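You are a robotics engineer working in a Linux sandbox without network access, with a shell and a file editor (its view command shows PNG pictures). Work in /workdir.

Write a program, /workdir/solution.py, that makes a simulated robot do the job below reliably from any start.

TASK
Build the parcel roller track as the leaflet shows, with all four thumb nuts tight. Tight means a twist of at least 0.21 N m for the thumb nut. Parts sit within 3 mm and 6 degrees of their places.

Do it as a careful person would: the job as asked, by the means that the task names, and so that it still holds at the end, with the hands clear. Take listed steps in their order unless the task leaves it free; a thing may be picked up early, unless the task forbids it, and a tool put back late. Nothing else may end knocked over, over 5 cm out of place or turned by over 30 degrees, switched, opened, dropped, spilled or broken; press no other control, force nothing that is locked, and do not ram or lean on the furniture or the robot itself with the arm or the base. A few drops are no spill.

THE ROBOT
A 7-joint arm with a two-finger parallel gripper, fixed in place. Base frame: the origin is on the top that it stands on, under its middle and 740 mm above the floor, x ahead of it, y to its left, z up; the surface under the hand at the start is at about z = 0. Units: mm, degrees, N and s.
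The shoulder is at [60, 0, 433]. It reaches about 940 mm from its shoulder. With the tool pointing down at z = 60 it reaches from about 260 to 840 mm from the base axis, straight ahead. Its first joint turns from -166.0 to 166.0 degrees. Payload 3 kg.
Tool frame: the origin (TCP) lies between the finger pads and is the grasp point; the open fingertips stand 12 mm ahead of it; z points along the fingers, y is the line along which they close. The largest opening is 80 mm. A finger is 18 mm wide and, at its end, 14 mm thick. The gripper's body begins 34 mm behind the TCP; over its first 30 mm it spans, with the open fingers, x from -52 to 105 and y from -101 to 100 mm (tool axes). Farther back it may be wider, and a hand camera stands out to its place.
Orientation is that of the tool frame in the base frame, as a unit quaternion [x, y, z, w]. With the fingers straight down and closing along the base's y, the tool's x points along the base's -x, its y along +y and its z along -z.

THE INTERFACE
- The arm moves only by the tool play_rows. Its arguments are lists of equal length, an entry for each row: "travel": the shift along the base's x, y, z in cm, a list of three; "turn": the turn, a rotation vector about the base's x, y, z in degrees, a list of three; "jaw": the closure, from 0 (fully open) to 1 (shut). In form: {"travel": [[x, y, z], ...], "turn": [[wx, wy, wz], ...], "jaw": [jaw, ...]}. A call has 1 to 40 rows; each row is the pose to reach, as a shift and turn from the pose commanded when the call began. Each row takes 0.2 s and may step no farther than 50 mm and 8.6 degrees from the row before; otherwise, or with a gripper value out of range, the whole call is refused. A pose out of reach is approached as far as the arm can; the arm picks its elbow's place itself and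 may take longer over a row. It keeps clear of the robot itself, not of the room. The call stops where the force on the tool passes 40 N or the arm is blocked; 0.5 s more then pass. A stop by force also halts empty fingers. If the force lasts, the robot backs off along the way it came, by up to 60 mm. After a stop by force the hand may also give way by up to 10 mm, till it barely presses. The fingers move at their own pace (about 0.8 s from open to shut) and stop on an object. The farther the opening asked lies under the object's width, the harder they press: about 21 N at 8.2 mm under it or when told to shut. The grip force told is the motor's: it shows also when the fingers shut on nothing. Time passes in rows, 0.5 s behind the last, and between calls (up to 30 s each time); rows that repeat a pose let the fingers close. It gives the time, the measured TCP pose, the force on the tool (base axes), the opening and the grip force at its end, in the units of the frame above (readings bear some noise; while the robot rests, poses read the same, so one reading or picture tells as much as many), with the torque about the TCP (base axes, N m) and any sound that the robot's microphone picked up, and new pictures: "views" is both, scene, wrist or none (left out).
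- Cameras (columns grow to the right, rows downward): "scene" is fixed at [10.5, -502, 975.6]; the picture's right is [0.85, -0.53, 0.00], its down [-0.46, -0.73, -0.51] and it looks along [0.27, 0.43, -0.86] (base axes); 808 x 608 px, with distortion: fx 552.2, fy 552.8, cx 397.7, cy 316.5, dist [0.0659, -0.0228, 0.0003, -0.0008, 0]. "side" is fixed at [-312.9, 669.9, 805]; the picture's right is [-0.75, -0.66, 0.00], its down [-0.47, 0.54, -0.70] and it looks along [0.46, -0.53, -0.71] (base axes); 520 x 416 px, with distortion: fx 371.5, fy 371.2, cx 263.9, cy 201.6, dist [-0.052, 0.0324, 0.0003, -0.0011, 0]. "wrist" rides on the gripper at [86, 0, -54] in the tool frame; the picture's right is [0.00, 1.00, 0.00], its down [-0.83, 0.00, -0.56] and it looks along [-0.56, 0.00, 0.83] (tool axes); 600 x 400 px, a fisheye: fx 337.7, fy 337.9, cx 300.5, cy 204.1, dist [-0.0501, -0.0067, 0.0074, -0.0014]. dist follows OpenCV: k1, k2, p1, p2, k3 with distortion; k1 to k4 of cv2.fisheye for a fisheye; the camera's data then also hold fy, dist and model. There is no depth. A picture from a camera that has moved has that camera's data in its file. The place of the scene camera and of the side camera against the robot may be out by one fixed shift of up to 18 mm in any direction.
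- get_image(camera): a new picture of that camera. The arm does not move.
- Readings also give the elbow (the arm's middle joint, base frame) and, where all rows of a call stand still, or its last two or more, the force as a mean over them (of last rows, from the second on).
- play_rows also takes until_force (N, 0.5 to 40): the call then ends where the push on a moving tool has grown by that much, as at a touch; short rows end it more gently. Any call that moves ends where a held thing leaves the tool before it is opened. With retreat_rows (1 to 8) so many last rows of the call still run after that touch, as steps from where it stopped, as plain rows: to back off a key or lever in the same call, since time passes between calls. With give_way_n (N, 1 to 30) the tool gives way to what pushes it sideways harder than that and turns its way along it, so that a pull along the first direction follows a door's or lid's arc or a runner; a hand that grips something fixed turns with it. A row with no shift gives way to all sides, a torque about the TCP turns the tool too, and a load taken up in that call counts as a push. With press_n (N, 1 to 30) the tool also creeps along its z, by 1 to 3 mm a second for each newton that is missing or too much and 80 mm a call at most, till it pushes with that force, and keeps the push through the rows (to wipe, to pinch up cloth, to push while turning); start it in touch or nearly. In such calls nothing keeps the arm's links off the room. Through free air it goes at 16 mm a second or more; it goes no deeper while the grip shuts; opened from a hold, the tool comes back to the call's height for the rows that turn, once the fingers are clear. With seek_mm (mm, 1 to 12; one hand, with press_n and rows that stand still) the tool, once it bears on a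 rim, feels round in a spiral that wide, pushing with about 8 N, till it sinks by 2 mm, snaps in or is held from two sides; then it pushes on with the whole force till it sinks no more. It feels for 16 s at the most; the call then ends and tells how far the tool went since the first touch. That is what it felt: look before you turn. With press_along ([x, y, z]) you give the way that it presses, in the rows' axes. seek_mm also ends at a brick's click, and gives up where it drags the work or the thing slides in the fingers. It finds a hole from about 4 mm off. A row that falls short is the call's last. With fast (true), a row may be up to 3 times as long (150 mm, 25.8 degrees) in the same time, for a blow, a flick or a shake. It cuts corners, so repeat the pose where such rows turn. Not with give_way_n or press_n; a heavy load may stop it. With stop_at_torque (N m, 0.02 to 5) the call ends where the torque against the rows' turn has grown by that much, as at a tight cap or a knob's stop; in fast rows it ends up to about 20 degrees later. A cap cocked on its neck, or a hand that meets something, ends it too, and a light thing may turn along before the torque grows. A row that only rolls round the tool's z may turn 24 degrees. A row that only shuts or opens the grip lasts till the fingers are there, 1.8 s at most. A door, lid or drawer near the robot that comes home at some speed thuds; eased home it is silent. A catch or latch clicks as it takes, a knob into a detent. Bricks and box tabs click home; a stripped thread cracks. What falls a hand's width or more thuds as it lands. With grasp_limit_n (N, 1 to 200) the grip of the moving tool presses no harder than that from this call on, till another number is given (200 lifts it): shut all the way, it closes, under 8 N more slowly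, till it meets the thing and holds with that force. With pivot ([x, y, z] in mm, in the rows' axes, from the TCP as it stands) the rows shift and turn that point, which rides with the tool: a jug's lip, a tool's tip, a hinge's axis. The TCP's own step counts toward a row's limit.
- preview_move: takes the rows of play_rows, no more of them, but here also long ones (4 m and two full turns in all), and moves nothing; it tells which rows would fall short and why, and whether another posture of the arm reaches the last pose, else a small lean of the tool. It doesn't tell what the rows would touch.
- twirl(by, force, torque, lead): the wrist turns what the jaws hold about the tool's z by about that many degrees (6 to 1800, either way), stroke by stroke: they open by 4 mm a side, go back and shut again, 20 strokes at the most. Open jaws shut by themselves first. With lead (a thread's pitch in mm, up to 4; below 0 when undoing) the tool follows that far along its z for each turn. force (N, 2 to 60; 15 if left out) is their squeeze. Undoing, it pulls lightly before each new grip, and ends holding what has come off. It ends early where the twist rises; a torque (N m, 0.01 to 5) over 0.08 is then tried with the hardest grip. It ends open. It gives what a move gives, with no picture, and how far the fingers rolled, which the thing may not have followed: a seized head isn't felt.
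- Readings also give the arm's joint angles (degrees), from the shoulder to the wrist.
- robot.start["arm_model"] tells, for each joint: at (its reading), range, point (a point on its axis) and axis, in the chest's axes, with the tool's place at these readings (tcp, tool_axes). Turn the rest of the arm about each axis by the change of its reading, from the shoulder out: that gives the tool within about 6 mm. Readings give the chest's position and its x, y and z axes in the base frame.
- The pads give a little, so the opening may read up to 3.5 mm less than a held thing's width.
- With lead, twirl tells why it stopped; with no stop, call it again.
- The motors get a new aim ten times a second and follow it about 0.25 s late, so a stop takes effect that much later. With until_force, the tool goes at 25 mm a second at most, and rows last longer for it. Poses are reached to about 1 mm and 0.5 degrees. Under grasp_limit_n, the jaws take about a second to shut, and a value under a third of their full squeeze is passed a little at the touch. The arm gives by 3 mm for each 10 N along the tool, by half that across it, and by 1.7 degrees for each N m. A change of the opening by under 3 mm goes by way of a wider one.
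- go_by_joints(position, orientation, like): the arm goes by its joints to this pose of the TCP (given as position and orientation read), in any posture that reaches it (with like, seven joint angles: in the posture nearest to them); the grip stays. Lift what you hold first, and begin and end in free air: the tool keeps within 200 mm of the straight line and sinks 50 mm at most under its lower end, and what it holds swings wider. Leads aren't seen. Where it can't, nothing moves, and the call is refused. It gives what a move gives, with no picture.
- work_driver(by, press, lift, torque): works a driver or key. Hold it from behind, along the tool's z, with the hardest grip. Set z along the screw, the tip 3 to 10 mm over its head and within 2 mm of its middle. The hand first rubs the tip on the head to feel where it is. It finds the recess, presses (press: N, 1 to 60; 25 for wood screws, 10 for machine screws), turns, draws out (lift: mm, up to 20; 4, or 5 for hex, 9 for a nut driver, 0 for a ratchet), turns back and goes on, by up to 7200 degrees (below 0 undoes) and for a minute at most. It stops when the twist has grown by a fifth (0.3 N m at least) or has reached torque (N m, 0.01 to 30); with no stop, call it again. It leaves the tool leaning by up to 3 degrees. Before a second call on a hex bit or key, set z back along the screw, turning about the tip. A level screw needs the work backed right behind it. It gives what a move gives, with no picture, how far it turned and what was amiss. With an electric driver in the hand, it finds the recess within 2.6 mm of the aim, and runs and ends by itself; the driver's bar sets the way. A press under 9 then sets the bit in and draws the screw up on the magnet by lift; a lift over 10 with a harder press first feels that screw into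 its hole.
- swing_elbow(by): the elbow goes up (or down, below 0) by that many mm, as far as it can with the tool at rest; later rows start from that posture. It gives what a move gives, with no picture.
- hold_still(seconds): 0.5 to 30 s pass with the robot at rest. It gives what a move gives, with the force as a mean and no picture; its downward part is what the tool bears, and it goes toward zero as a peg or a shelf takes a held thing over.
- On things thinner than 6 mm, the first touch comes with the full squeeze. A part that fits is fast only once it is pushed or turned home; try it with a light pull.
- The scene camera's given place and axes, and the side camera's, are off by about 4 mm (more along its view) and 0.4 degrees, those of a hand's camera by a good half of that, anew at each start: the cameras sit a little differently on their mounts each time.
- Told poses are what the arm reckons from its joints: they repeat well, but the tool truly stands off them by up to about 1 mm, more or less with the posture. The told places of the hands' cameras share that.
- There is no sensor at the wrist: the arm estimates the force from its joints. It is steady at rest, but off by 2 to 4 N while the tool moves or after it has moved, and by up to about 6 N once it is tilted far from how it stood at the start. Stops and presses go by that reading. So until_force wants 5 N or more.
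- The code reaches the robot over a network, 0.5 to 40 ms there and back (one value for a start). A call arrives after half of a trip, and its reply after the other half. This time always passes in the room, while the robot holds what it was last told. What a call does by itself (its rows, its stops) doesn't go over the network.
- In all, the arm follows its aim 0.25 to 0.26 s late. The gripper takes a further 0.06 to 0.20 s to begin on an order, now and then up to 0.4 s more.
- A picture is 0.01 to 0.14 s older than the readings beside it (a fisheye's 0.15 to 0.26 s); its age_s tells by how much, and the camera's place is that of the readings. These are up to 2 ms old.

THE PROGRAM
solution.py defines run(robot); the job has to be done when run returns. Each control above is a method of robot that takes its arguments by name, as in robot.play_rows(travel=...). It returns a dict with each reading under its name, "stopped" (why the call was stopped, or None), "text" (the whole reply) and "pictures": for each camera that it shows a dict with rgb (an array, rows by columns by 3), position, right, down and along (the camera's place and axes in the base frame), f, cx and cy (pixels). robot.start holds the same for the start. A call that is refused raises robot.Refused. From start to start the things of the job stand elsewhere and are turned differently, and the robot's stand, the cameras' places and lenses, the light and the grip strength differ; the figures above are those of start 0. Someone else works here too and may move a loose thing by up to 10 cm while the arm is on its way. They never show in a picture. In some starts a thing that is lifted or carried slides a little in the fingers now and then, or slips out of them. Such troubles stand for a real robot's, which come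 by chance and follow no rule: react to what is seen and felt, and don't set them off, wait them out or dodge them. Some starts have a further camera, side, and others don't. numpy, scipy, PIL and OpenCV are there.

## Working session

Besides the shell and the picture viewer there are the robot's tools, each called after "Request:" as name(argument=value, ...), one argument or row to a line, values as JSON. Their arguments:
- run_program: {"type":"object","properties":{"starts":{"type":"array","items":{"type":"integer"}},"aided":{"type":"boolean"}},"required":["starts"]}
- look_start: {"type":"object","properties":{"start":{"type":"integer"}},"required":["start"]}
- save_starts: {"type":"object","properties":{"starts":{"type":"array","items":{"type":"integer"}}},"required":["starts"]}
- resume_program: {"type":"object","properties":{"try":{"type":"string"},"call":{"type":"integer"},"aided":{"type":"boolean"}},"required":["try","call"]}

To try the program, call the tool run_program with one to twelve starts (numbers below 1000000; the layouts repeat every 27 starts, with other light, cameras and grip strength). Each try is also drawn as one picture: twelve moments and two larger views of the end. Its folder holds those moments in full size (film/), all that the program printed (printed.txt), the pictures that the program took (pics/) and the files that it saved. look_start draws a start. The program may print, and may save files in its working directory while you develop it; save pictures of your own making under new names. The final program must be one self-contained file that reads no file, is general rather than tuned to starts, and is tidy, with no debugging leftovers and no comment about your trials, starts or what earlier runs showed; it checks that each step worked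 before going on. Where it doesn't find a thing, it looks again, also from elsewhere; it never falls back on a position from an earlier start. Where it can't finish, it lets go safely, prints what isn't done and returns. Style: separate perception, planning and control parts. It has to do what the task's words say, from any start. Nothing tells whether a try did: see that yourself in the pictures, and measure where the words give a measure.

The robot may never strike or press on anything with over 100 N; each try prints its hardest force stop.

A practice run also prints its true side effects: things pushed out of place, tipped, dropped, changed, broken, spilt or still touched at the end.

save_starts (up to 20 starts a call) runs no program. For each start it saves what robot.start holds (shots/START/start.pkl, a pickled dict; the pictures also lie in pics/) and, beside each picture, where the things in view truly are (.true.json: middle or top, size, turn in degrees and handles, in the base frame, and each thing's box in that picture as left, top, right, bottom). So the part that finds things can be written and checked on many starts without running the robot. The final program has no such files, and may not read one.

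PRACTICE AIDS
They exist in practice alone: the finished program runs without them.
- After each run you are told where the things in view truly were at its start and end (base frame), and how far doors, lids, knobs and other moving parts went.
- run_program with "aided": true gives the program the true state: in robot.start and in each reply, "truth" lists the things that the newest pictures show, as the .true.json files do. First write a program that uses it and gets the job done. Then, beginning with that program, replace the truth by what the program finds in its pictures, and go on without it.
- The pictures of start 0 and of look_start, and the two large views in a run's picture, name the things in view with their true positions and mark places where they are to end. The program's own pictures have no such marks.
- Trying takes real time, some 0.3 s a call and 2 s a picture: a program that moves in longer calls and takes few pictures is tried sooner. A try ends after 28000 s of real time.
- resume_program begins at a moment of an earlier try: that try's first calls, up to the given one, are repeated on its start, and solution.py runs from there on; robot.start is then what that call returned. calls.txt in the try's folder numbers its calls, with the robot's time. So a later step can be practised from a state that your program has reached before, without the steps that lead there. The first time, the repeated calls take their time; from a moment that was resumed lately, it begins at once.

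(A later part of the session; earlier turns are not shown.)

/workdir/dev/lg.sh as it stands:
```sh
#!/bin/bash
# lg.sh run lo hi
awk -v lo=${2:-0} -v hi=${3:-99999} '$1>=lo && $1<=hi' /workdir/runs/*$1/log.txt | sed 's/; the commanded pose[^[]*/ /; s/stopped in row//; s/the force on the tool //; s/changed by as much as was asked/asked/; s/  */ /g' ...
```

Request:
run_program(
  starts=[89,90,98,104],
  aided=true,
)

```text
start 89: the program ran to its end; ended at 2117 s after 1261 calls; force stops 0; side effects: none; picture: runs/043_start89/film.png
truly, at the start (base frame, mm): track frame middle [312.0, 261.0, 45.0], turned -88.0 degrees; steel roller middle [210.0, 550.0, 23.0], turned 0.0 degrees; steel roller middle [385.0, 772.0, 15.0], turned -118.0 degrees; steel roller middle [119.0, 358.0, 15.0], turned -50.0 degrees; steel roller middle [360.0, 550.0, 23.0], turned 0.0 degrees; brake roller middle [460.0, 550.0, 23.0], turned 0.0 degrees; steel roller middle [410.0, 550.0, 23.0], turned 0.0 degrees; brake roller middle [510.0, 550.0, 23.0], turned 0.0 degrees; end stop middle [335.0, 690.0, 33.0], turned -90.0 degrees; keeper bar middle [370.0, 8.0, 20.0], turned 0.0 degrees; guide rail middle [370.0, -76.0, 24.0], turned 0.0 degrees; keeper bar middle [370.0, -34.0, 20.0], turned 0.0 degrees; guide rail middle [370.0, -118.0, 24.0], turned 0.0 degrees; spacer middle [238.0, -270.0, 10.0], turned -134.0 degrees; spacer middle [585.0, -91.0, 10.0], turned -173.0 degrees; spacer middle [566.0, -206.0, 10.0], turned 49.0 degrees
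truly, at the end (base frame, mm): track frame middle [311.0, 260.0, 45.0], turned -88.0 degrees; steel roller middle [306.0, 399.0, 34.0], turned -88.0 degrees; steel roller middle [313.0, 189.0, 34.0], turned -88.0 degrees; steel roller middle [309.0, 315.0, 34.0], turned -88.0 degrees; steel roller middle [307.0, 357.0, 34.0], turned -88.0 degrees; brake roller middle [311.0, 231.0, 34.0], turned -88.0 degrees; steel roller middle [310.0, 274.0, 34.0], turned -88.0 degrees; brake roller middle [315.0, 147.0, 34.0], turned -88.0 degrees; end stop middle [318.0, 112.0, 55.0], turned -88.0 degrees; keeper bar middle [389.0, 262.0, 42.0], turned 92.0 degrees; guide rail middle [389.0, 262.0, 70.0], turned -88.0 degrees; keeper bar middle [233.0, 257.0, 42.0], turned 92.0 degrees; guide rail middle [234.0, 256.0, 70.0], turned 92.0 degrees; spacer middle [227.0, 429.0, 54.0], turned -58.0 degrees; spacer middle [240.0, 84.0, 54.0], turned 20.0 degrees; spacer middle [383.0, 435.0, 54.0], turned 120.0 degrees
51 Setback: the fingers missed the steel roller.
61 Setback: the steel roller was not where it had been seen.
244 Setback: something was in the way of the fingers at the steel roller.
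1261 The roller track is built and its four nuts are tight.
1261 ## robot 2117 s, real 3467 s, cpu 185 s

start 90: the program ran to its end; ended at 1191 s after 669 calls; force stops 0; side effects: none; picture: runs/043_start90/film.png
truly, at the start (base frame, mm): track frame middle [297.0, 170.0, 45.0], turned -91.0 degrees; steel roller middle [210.0, 450.0, 23.0], turned 0.0 degrees; steel roller middle [260.0, 450.0, 23.0], turned 0.0 degrees; steel roller middle [310.0, 450.0, 23.0], turned 0.0 degrees; steel roller middle [85.0, 420.0, 15.0], turned -158.0 degrees; brake roller middle [611.0, 493.0, 15.0], turned 35.0 degrees; steel roller middle [410.0, 450.0, 23.0], turned 0.0 degrees; brake roller middle [336.0, 668.0, 15.0], turned 60.0 degrees; end stop middle [335.0, 590.0, 33.0], turned -90.0 degrees; keeper bar middle [370.0, -92.0, 20.0], turned 0.0 degrees; guide rail middle [370.0, -176.0, 24.0], turned 0.0 degrees; keeper bar middle [369.0, -134.0, 20.0], turned 0.0 degrees; guide rail middle [410.0, -232.0, 24.0], turned 178.0 degrees; spacer middle [500.0, -364.0, 10.0], turned -7.0 degrees; spacer middle [192.0, -287.0, 10.0], turned 145.0 degrees; spacer middle [510.0, -313.0, 10.0], turned -72.0 degrees
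truly, at the end (base frame, mm): track frame middle [297.0, 170.0, 45.0], turned -91.0 degrees; steel roller middle [297.0, 184.0, 34.0], turned 89.0 degrees; steel roller middle [296.0, 99.0, 34.0], turned 89.0 degrees; steel roller middle [299.0, 267.0, 34.0], turned 89.0 degrees; steel roller middle [299.0, 310.0, 34.0], turned 89.0 degrees; brake roller middle [295.0, 58.0, 34.0], turned -91.0 degrees; steel roller middle [299.0, 226.0, 34.0], turned 89.0 degrees; brake roller middle [297.0, 142.0, 34.0], turned -91.0 degrees; end stop middle [295.0, 22.0, 55.0], turned -92.0 degrees; keeper bar middle [357.0, 168.0, 71.0], turned 96.0 degrees; guide rail middle [370.0, -176.0, 24.0], turned 0.0 degrees; keeper bar middle [220.0, 172.0, 42.0], turned -91.0 degrees; guide rail middle [410.0, -232.0, 24.0], turned 178.0 degrees; spacer middle [500.0, -364.0, 10.0], turned -7.0 degrees; spacer middle [192.0, -287.0, 10.0], turned 145.0 degrees; spacer middle [510.0, -313.0, 10.0], turned -72.0 degrees
165 Setback: the steel roller slipped out of the fingers.
345 Setback: the keeper bar slipped out of the fingers.
402 Setback: the keeper bar was not where it had been seen.
448 Setback: no keeper bar was in sight.
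495 Setback: no keeper bar was in sight.
541 Setback: no keeper bar was in sight.
558 Setback: the keeper bar was not where it had been seen.
574 Setback: the keeper bar was not where it had been seen.
621 Setback: no keeper bar was in sight.
668 Setback: no keeper bar was in sight.
669 ##  in build
    self.advance()
    ~~~~~~~~~~~~^^
  File "solution.py", line 2611, in _advance2
    raise KeyboardInterrupt
KeyboardInterrupt

669 ## robot 1191 s, real 1672 s, cpu 233 s

start 98: the program ran to its end; ended at 867 s after 470 calls; force stops 1, the hardest at 40 N; side effects: none; picture: runs/043_start98/film.png
truly, at the start (base frame, mm): track frame middle [285.0, 214.0, 45.0], turned 92.0 degrees; steel roller middle [67.0, 543.0, 15.0], turned 69.0 degrees; steel roller middle [39.0, 277.0, 15.0], turned -58.0 degrees; steel roller middle [260.0, 500.0, 23.0], turned 0.0 degrees; steel roller middle [540.0, 510.0, 19.0], turned 99.0 degrees; brake roller middle [410.0, 500.0, 23.0], turned 0.0 degrees; steel roller middle [360.0, 500.0, 23.0], turned 0.0 degrees; brake roller middle [483.0, 657.0, 15.0], turned 104.0 degrees; end stop middle [285.0, 640.0, 33.0], turned -90.0 degrees; keeper bar middle [318.0, -47.0, 20.0], turned 0.0 degrees; guide rail middle [320.0, -126.0, 24.0], turned 0.0 degrees; keeper bar middle [320.0, -84.0, 20.0], turned 0.0 degrees; guide rail middle [320.0, -168.0, 24.0], turned 0.0 degrees; spacer middle [245.0, -351.0, 10.0], turned 91.0 degrees; spacer middle [591.0, -175.0, 10.0], turned 98.0 degrees; spacer middle [106.0, -280.0, 10.0], turned 82.0 degrees
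truly, at the end (base frame, mm): track frame middle [287.0, 213.0, 45.0], turned 93.0 degrees; steel roller middle [289.0, 157.0, 34.0], turned 93.0 degrees; steel roller middle [283.0, 283.0, 34.0], turned 92.0 degrees; steel roller middle [293.0, 73.0, 34.0], turned 93.0 degrees; steel roller middle [287.0, 199.0, 34.0], turned -87.0 degrees; brake roller middle [285.0, 242.0, 34.0], turned 93.0 degrees; steel roller middle [290.0, 116.0, 34.0], turned -87.0 degrees; brake roller middle [281.0, 326.0, 34.0], turned 92.0 degrees; end stop middle [280.0, 360.0, 55.0], turned -87.0 degrees; keeper bar middle [357.0, -50.0, 20.0], turned 0.0 degrees; guide rail middle [320.0, -126.0, 24.0], turned 0.0 degrees; keeper bar middle [320.0, -84.0, 20.0], turned 0.0 degrees; guide rail middle [320.0, -168.0, 24.0], turned 0.0 degrees; spacer middle [245.0, -351.0, 10.0], turned 91.0 degrees; spacer middle [591.0, -175.0, 10.0], turned 98.0 degrees; spacer middle [106.0, -280.0, 10.0], turned 82.0 degrees
52 Setback: the fingers missed the steel roller.
92 Setback: the steel roller was not where it had been seen.
230 Setback: something was in the way of the fingers at the steel roller.
280 Setback: something was in the way of the fingers at the steel roller.
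298 Setback: something was in the way of the fingers at the steel roller.
318 Setback: something was in the way of the fingers at the steel roller.
336 Setback: something was in the way of the fingers at the steel roller.
353 Setback: something was in the way of the fingers at the steel roller.
436 Setback: the keeper bar does not come free.
468 Setback: something was in the way of the fingers at the keeper bar.
470 ##  in build
    self.advance()
    ~~~~~~~~~~~~^^
  File "solution.py", line 2611, in _advance2
    raise KeyboardInterrupt
KeyboardInterrupt

470 ## robot 866 s, real 1183 s, cpu 173 s

start 104: the program ran to its end; ended at 857 s after 502 calls; force stops 3, the hardest at 40 N; side effects: none; picture: runs/043_start104/film.png
truly, at the start (base frame, mm): track frame middle [302.0, 268.0, 45.0], turned -88.0 degrees; steel roller middle [-12.0, 644.0, 15.0], turned -33.0 degrees; steel roller middle [109.0, 540.0, 15.0], turned 18.0 degrees; steel roller middle [260.0, 600.0, 23.0], turned 0.0 degrees; steel roller middle [310.0, 600.0, 23.0], turned 0.0 degrees; brake roller middle [410.0, 600.0, 23.0], turned 0.0 degrees; steel roller middle [360.0, 600.0, 23.0], turned 0.0 degrees; brake roller middle [547.0, 594.0, 19.0], turned -86.0 degrees; end stop middle [285.0, 740.0, 33.0], turned -90.0 degrees; keeper bar middle [320.0, 58.0, 20.0], turned 0.0 degrees; guide rail middle [319.0, -27.0, 24.0], turned 0.0 degrees; keeper bar middle [320.0, 16.0, 20.0], turned 0.0 degrees; guide rail middle [362.0, -140.0, 14.0], turned -178.0 degrees; spacer middle [216.0, -221.0, 8.0], turned -7.0 degrees; spacer middle [273.0, -248.0, 10.0], turned 166.0 degrees; spacer middle [339.0, -270.0, 10.0], turned -61.0 degrees
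truly, at the end (base frame, mm): track frame middle [302.0, 268.0, 45.0], turned -88.0 degrees; steel roller middle [297.0, 409.0, 34.0], turned -88.0 degrees; steel roller middle [305.0, 198.0, 34.0], turned 92.0 degrees; steel roller middle [300.0, 324.0, 34.0], turned -88.0 degrees; steel roller middle [299.0, 366.0, 34.0], turned -88.0 degrees; brake roller middle [303.0, 240.0, 34.0], turned -88.0 degrees; steel roller middle [301.0, 282.0, 34.0], turned -88.0 degrees; brake roller middle [306.0, 156.0, 34.0], turned 92.0 degrees; end stop middle [308.0, 122.0, 55.0], turned 92.0 degrees; keeper bar middle [320.0, 58.0, 20.0], turned 0.0 degrees; guide rail middle [319.0, -27.0, 24.0], turned 0.0 degrees; keeper bar middle [224.0, 265.0, 42.0], turned 92.0 degrees; guide rail middle [362.0, -140.0, 14.0], turned -178.0 degrees; spacer middle [216.0, -221.0, 8.0], turned -7.0 degrees; spacer middle [273.0, -248.0, 10.0], turned 166.0 degrees; spacer middle [339.0, -270.0, 10.0], turned -61.0 degrees
221 Setback: something was in the way of the fingers at the steel roller.
306 Setback: the keeper bar does not come free.
336 Setback: something was in the way of the fingers at the keeper bar.
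392 Setback: the hand cannot get at the keeper bar.
410 Setback: the hand cannot get at the keeper bar.
428 Setback: the hand cannot get at the keeper bar.
446 Setback: the hand cannot get at the keeper bar.
464 Setback: the hand cannot get at the keeper bar.
482 Setback: the hand cannot get at the keeper bar.
500 Setback: the hand cannot get at the keeper bar.
502 ##  in build
    self.advance()
    ~~~~~~~~~~~~^^
  File "solution.py", line 2611, in _advance2
    raise KeyboardInterrupt
KeyboardInterrupt

502 ## robot 857 s, real 1168 s, cpu 137 s
```

```bash
cd /workdir/dev; ./lg.sh 043_start104 280 430 150 | grep -v " frame \| gauge "; echo; ./lg.sh 043_start98 415 470 150 | grep -v " frame \| gauge "
```

```text
 283 476 seat [ 0.1 -0.5 -1.6 0. 0.1 -0.3] 0.6
 283 476 keeper bar [ 0. -78. 42.]
 294 503 see [320.2 15.8 19.4 0.2 0.2 -0. ] [ 1. 0.5 -2.6] 0.57 0.6 0
 294 503 pick 15 [-0. 4. 0.] 5 27 [ 10. 21. 7. 159. 106. 3. -90.]
 298 514 see [320.3 15.8 19.4 0.2 0.2 -0. ] [ 0.1 -0. -0. ] 0.61 0.67 0
 301 519 miss [-0.1 -0.3 0.5]
 302 520 gap 18.0
 304 523 stop: 6: passed its limit at 40 N (the readings are from after the stop); the c [379.5 15.8 48.7]
 306 526 Setback: the keeper bar does not come free.
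 312 535 search [(array([374.8, 13.6, 13.3, 0.2, 0.5, -0. ]), 0.53)]
 312 535 keeper bar [ 0. -78. 42.]
 321 554 see [379.5 16.3 19.5 0.2 0.2 -0. ] [4.7 2.7 6.3] 0.56 0.7 0
 321 554 pick 10 [45. 4. 0.] 0 25 [ 3. 22. 0. 158. -0. 0. 2.]
 326 565 see [379.6 16.3 19.7 0.3 0.1 -0. ] [0.1 0. 0.1] 0.57 0.6 0
 329 571 stop: 12: asked [424.7 16.2 30.5]
 329 571 miss [0.1 0.3 6.9]
 331 573 stop: 5: passed its limit at 40 N (the readings are from after the stop); the c [425.5 18.9 30.6]
 331 573 miss [ 0.9 -0.4 7. ]
 333 575 stop: 4: passed its limit at 40 N (the readings are from after the stop); the c [425.6 13.9 30.4]
 333 575 miss [1. 0.6 6.8]
 336 579 Setback: something was in the way of the fingers at the keeper bar.
 338 581 keeper bar [ 0. -78. 42.]
 347 599 see [379.1 16.6 20.5 0.2 0.3 -0. ] [-0.5 0.3 0.8] 0.6 0.68 0
 347 599 pick 10 [ 22. 4. -12.] 12 25 [ 1. 21. 2. 153. -1. 18. 2.]
 352 610 see [379. 16.1 19.1 0.4 0. -0. ] [-0.1 -0.6 -1.4] 0.61 0.73 0
 357 617 miss [ 0.1 0.9 -0.1]
 358 618 gap 18.3
 360 621 place 2 22 [ 84. 17. -19. 159. 1. 15. -28.]
 365 630 held [ 0. 0. 0.5 -0.2 0.2 -0. ] 0.63
 368 637 wiggled to -5.1
 370 643 wiggled to -4.7
 372 644 held [ 0. -0.1 -0. 0. -0.2 0. ] 0.75
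 372 644 ends [-1.3 1.3]
 377 651 seat [ 1. 0.6 1.6 0.1 0.2 -2.6] 0.72
 377 651 keeper bar [ 0. 78. 42.]
 381 662 refused [126. 82. -96. 144. 56. 106. -81.] [148. 91. -76. 166. 80. 106. -82.]
 383 663 refused [135. 86. -84. 156. 69. 102. -82.] [148. 91. -76. 166. 80. 106. -82.]
 384 663 refused [135. 86. -84. 156. 69. 102. -82.] [148. 90. -96. 167. 59. 109. -83.]
 386 664 refused [ 137. 82. -101. 155. 53. 105. -81.] [148. 91. -76. 166. 80. 106. -82.]
 387 664 refused [ 137. 82. -101. 155. 53. 105. -81.] [148. 90. -96. 167. 59. 109. -83.]
 392 675 see [320.6 57.8 19.5 0.2 0.2 -0. ] [ 0.8 -0.5 -0.5] 0.57 0.57 0
 392 675 Setback: the hand cannot get at the keeper bar.
 394 678 keeper bar [ 0. 78. 42.]
 399 692 refused [126. 81. -96. 144. 56. 105. -81.] [146. 88. -76. 166. 79. 103. -82.]
 401 693 refused [135. 84. -84. 156. 69. 100. -82.] [146. 88. -76. 166. 79. 103. -82.]
 402 693 refused [135. 84. -84. 156. 69. 100. -82.] [147. 92. -96. 166. 60. 111. -84.]
 404 694 refused [ 137. 81. -101. 155. 53. 104. -81.] [146. 88. -76. 166. 79. 103. -82.]
 405 694 refused [ 137. 81. -101. 155. 53. 104. -81.] [147. 92. -96. 166. 60. 111. -84.]
 410 704 see [320.6 57.8 19.2 0.2 -0. -0. ] [-0. 0.1 -0.3] 0.56 0.56 0
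 410 704 Setback: the hand cannot get at the keeper bar.
 412 708 keeper bar [ 0. 78. 42.]
 417 721 refused [126. 82. -96. 144. 56. 105. -81.] [146. 88. -76. 166. 79. 103. -82.]
 419 722 refused [134. 84. -84. 156. 69. 101. -82.] [146. 88. -76. 166. 79. 103. -82.]
 420 722 refused [134. 84. -84. 156. 69. 101. -82.] [147. 92. -96. 166. 60. 111. -84.]
 422 724 refused [ 136. 80. -101. 155. 52. 104. -81.] [146. 88. -76. 166. 79. 103. -82.]
 423 724 refused [ 136. 80. -101. 155. 52. 104. -81.] [147. 92. -96. 166. 60. 111. -84.]
 428 734 see [320.2 57.5 19. 0.2 0. 0. ] [-0.4 -0.3 -0.2] 0.57 0.57 0
 428 734 Setback: the hand cannot get at the keeper bar.
 430 738 keeper bar [ 0. 78. 42.]

 422 784 see [319. -46.3 22.9 0.1 0.3 0. ] [2. 1.5 1.6] 0.63 0.64 0
 422 784 pick 6 [-0. 4. 0.] 0 25 [ 5. 21. 3. 159. 105. -1. -96.]
 427 794 see [318.8 -46.7 22.3 -0.1 1. -0. ] [-0.2 -0.4 -0.7] 0.57 0.58 0
 431 800 miss [-0.5 -0.5 0.3]
 432 802 gap 18.2
 434 804 stop: 5: passed its limit at 40 N (the readings are from after the stop); the c [356.4 -52.3 56.1]
 436 808 Setback: the keeper bar does not come free.
 443 819 search [(array([355.1, -51.3, 17.7, 0.1, -0.2, -0. ]), 0.53)]
 443 819 keeper bar [ 0. -78. 42.]
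 453 841 see [321. -84.4 20.9 -0.1 -0.3 0. ] [ 0.5 -0.7 -0.5] 0.71 0.74 0
 453 841 pick 8 [-0. 4. 0.] 0 25 [ -0. 22. 1. 158. 103. -0. -102.]
 458 851 see [320.3 -84.7 20.8 0.1 0.2 0. ] [-0.6 -0.3 -0. ] 0.68 0.74 0
 461 856 stop: 11: asked [320.8 -84.6 34.6]
 461 856 miss [ 0.4 -0.1 9.8]
 463 858 stop: 4: asked [320.6 -82.7 34.5]
 463 858 miss [ 0.3 -0. 9.7]
 465 861 stop: 4: asked [320.7 -86.1 34.3]
 465 861 miss [ 0.3 -0.6 9.5]
 468 864 Setback: something was in the way of the fingers at the keeper bar.
 470 866 ## in build
 470 866 Traceback (most recent call last):
 470 866 ## robot 866 s, real 1183 s, cpu 173 s
```

View /workdir/runs/043_start104/film.png

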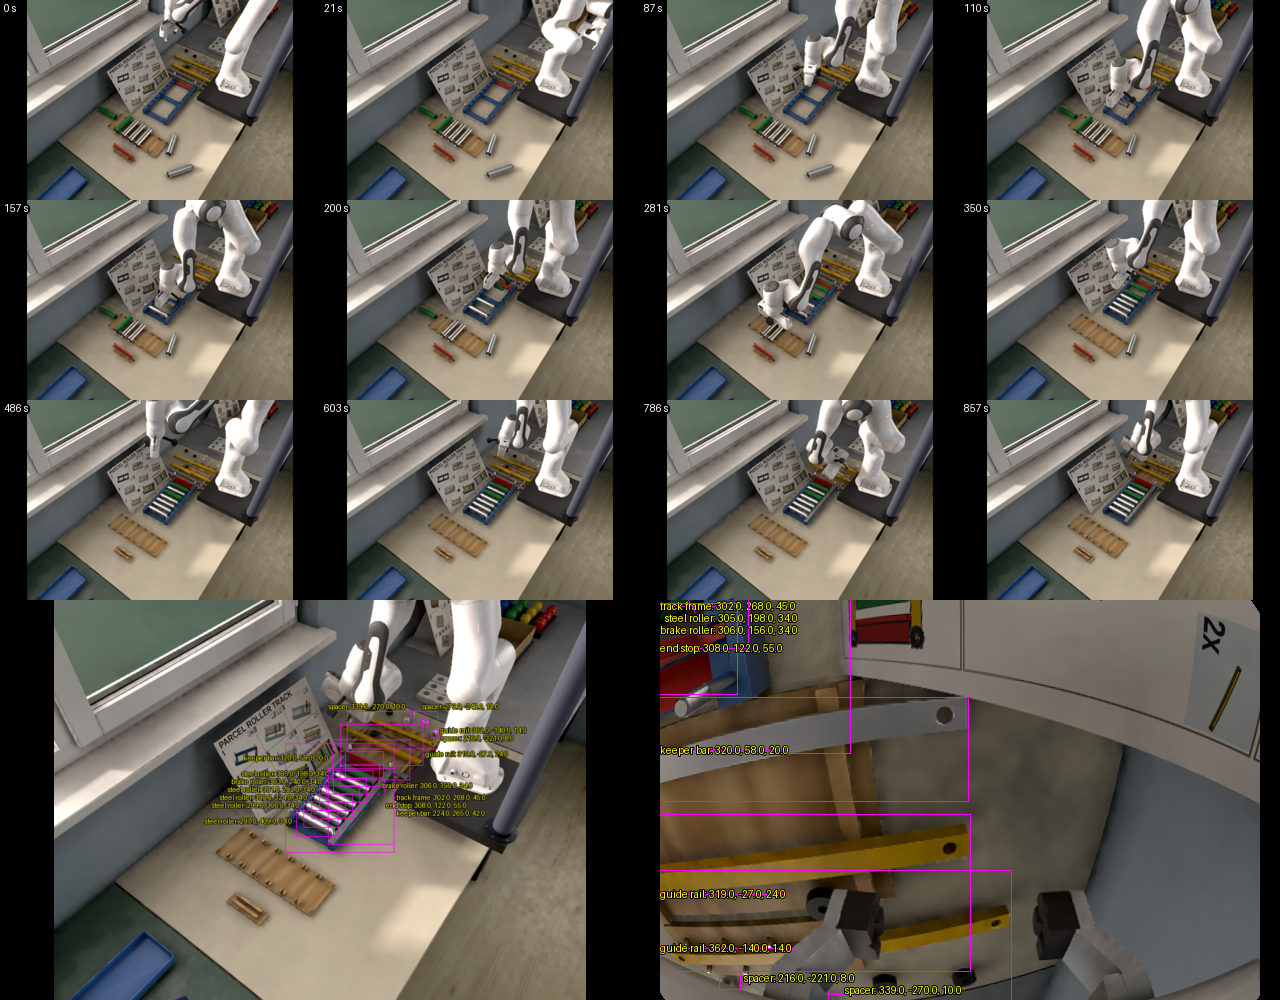

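```bash
cd /workdir/dev; wc -l src/*.py; ls
```

```text
    20 src/00_head.py
   225 src/10_geometry.py
   237 src/20_models.py
   109 src/25_scene.py
   242 src/30_views.py
    78 src/35_charts.py
    80 src/40_room.py
   178 src/45_parts.py
   127 src/50_kinematics.py
   164 src/55_paths.py
    73 src/58_lookouts.py
   345 src/60_plans.py
   125 src/70_arm.py
   165 src/75_scout.py
   342 src/80_builder.py
  2510 total
013_start0.pkl
013_start28.pkl
all.py
build.py
cal.py
cal0.pkl
cal0b.pkl
dbg.py
dims.py
e.py
e1.py
e2.py
e3.py
e4.py
ed.py
exp1.py
exp10.py
exp10r.py
exp11.py
exp12.py
exp13.py
exp14.py
exp15.py
exp16.py
exp17.py
exp18.py
exp2.py
exp3.py
exp4.py
exp5.py
exp6.py
exp7.py
exp8.py
exp9.py
exp_base.py
final_try.py
geo.py
inv54.pkl
inv55.pkl
inv56.pkl
inv57.pkl
inv58.pkl
inv59.pkl
inv60.pkl
inv61.pkl
inv62.pkl
inv63.pkl
inv64.pkl
inv65.pkl
inv66.pkl
inv67.pkl
inv68.pkl
inv69.pkl
inv70.pkl
inv71.pkl
inv72.pkl
inv73.pkl
inv74.pkl
inv75.pkl
inv76.pkl
inv77.pkl
inv78.pkl
inv79.pkl
inv80.pkl
kin0.py
lg.sh
lib.py
mini.py
mont.py
mos.pkl
o1
o1.txt
o2
o2.txt
o3
o4
rec.py
rooms.pkl
rooms2.pkl
src
src_bak_s10
src_bak_s11
src_bak_s6
src_bak_s7
src_bak_s8
src_bak_s9
t1.py
t10.py
t11.py
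t12.py
t13.py
t14.py
t15.py
t16.py
t17.py
t18.py
t19.py
t2.py
t20.py
t21.py
t22.py
t23.py
t24.py
t25.py
t26.py
t27.py
t27b.py
t28.py
t29.py
t3.py
t30.py
t31.out
t31.py
t32.py
t33.py
t34.py
t35.py
t36.py
t37.py
t4.py
t40.py
t41.py
t42.py
t43.py
t44.py
t45.py
t46.py
t47.py
t48.py
t49.py
t5.py
t50.py
t51.py
t52.py
t53.py
t54.py
t55.py
t56.py
t57.py
t58.py
t59.py
t6.py
t60.py
t61.py
t62.py
t63.py
t64.py
t65.py
t66.py
t7.py
t70.py
t71.py
t72.py
t73.py
t74.py
t75.py
t76.py
t77.py
t78.py
t79.py
t8.py
t80.py
t9.py
tgt.py
truth.py
util.py
```

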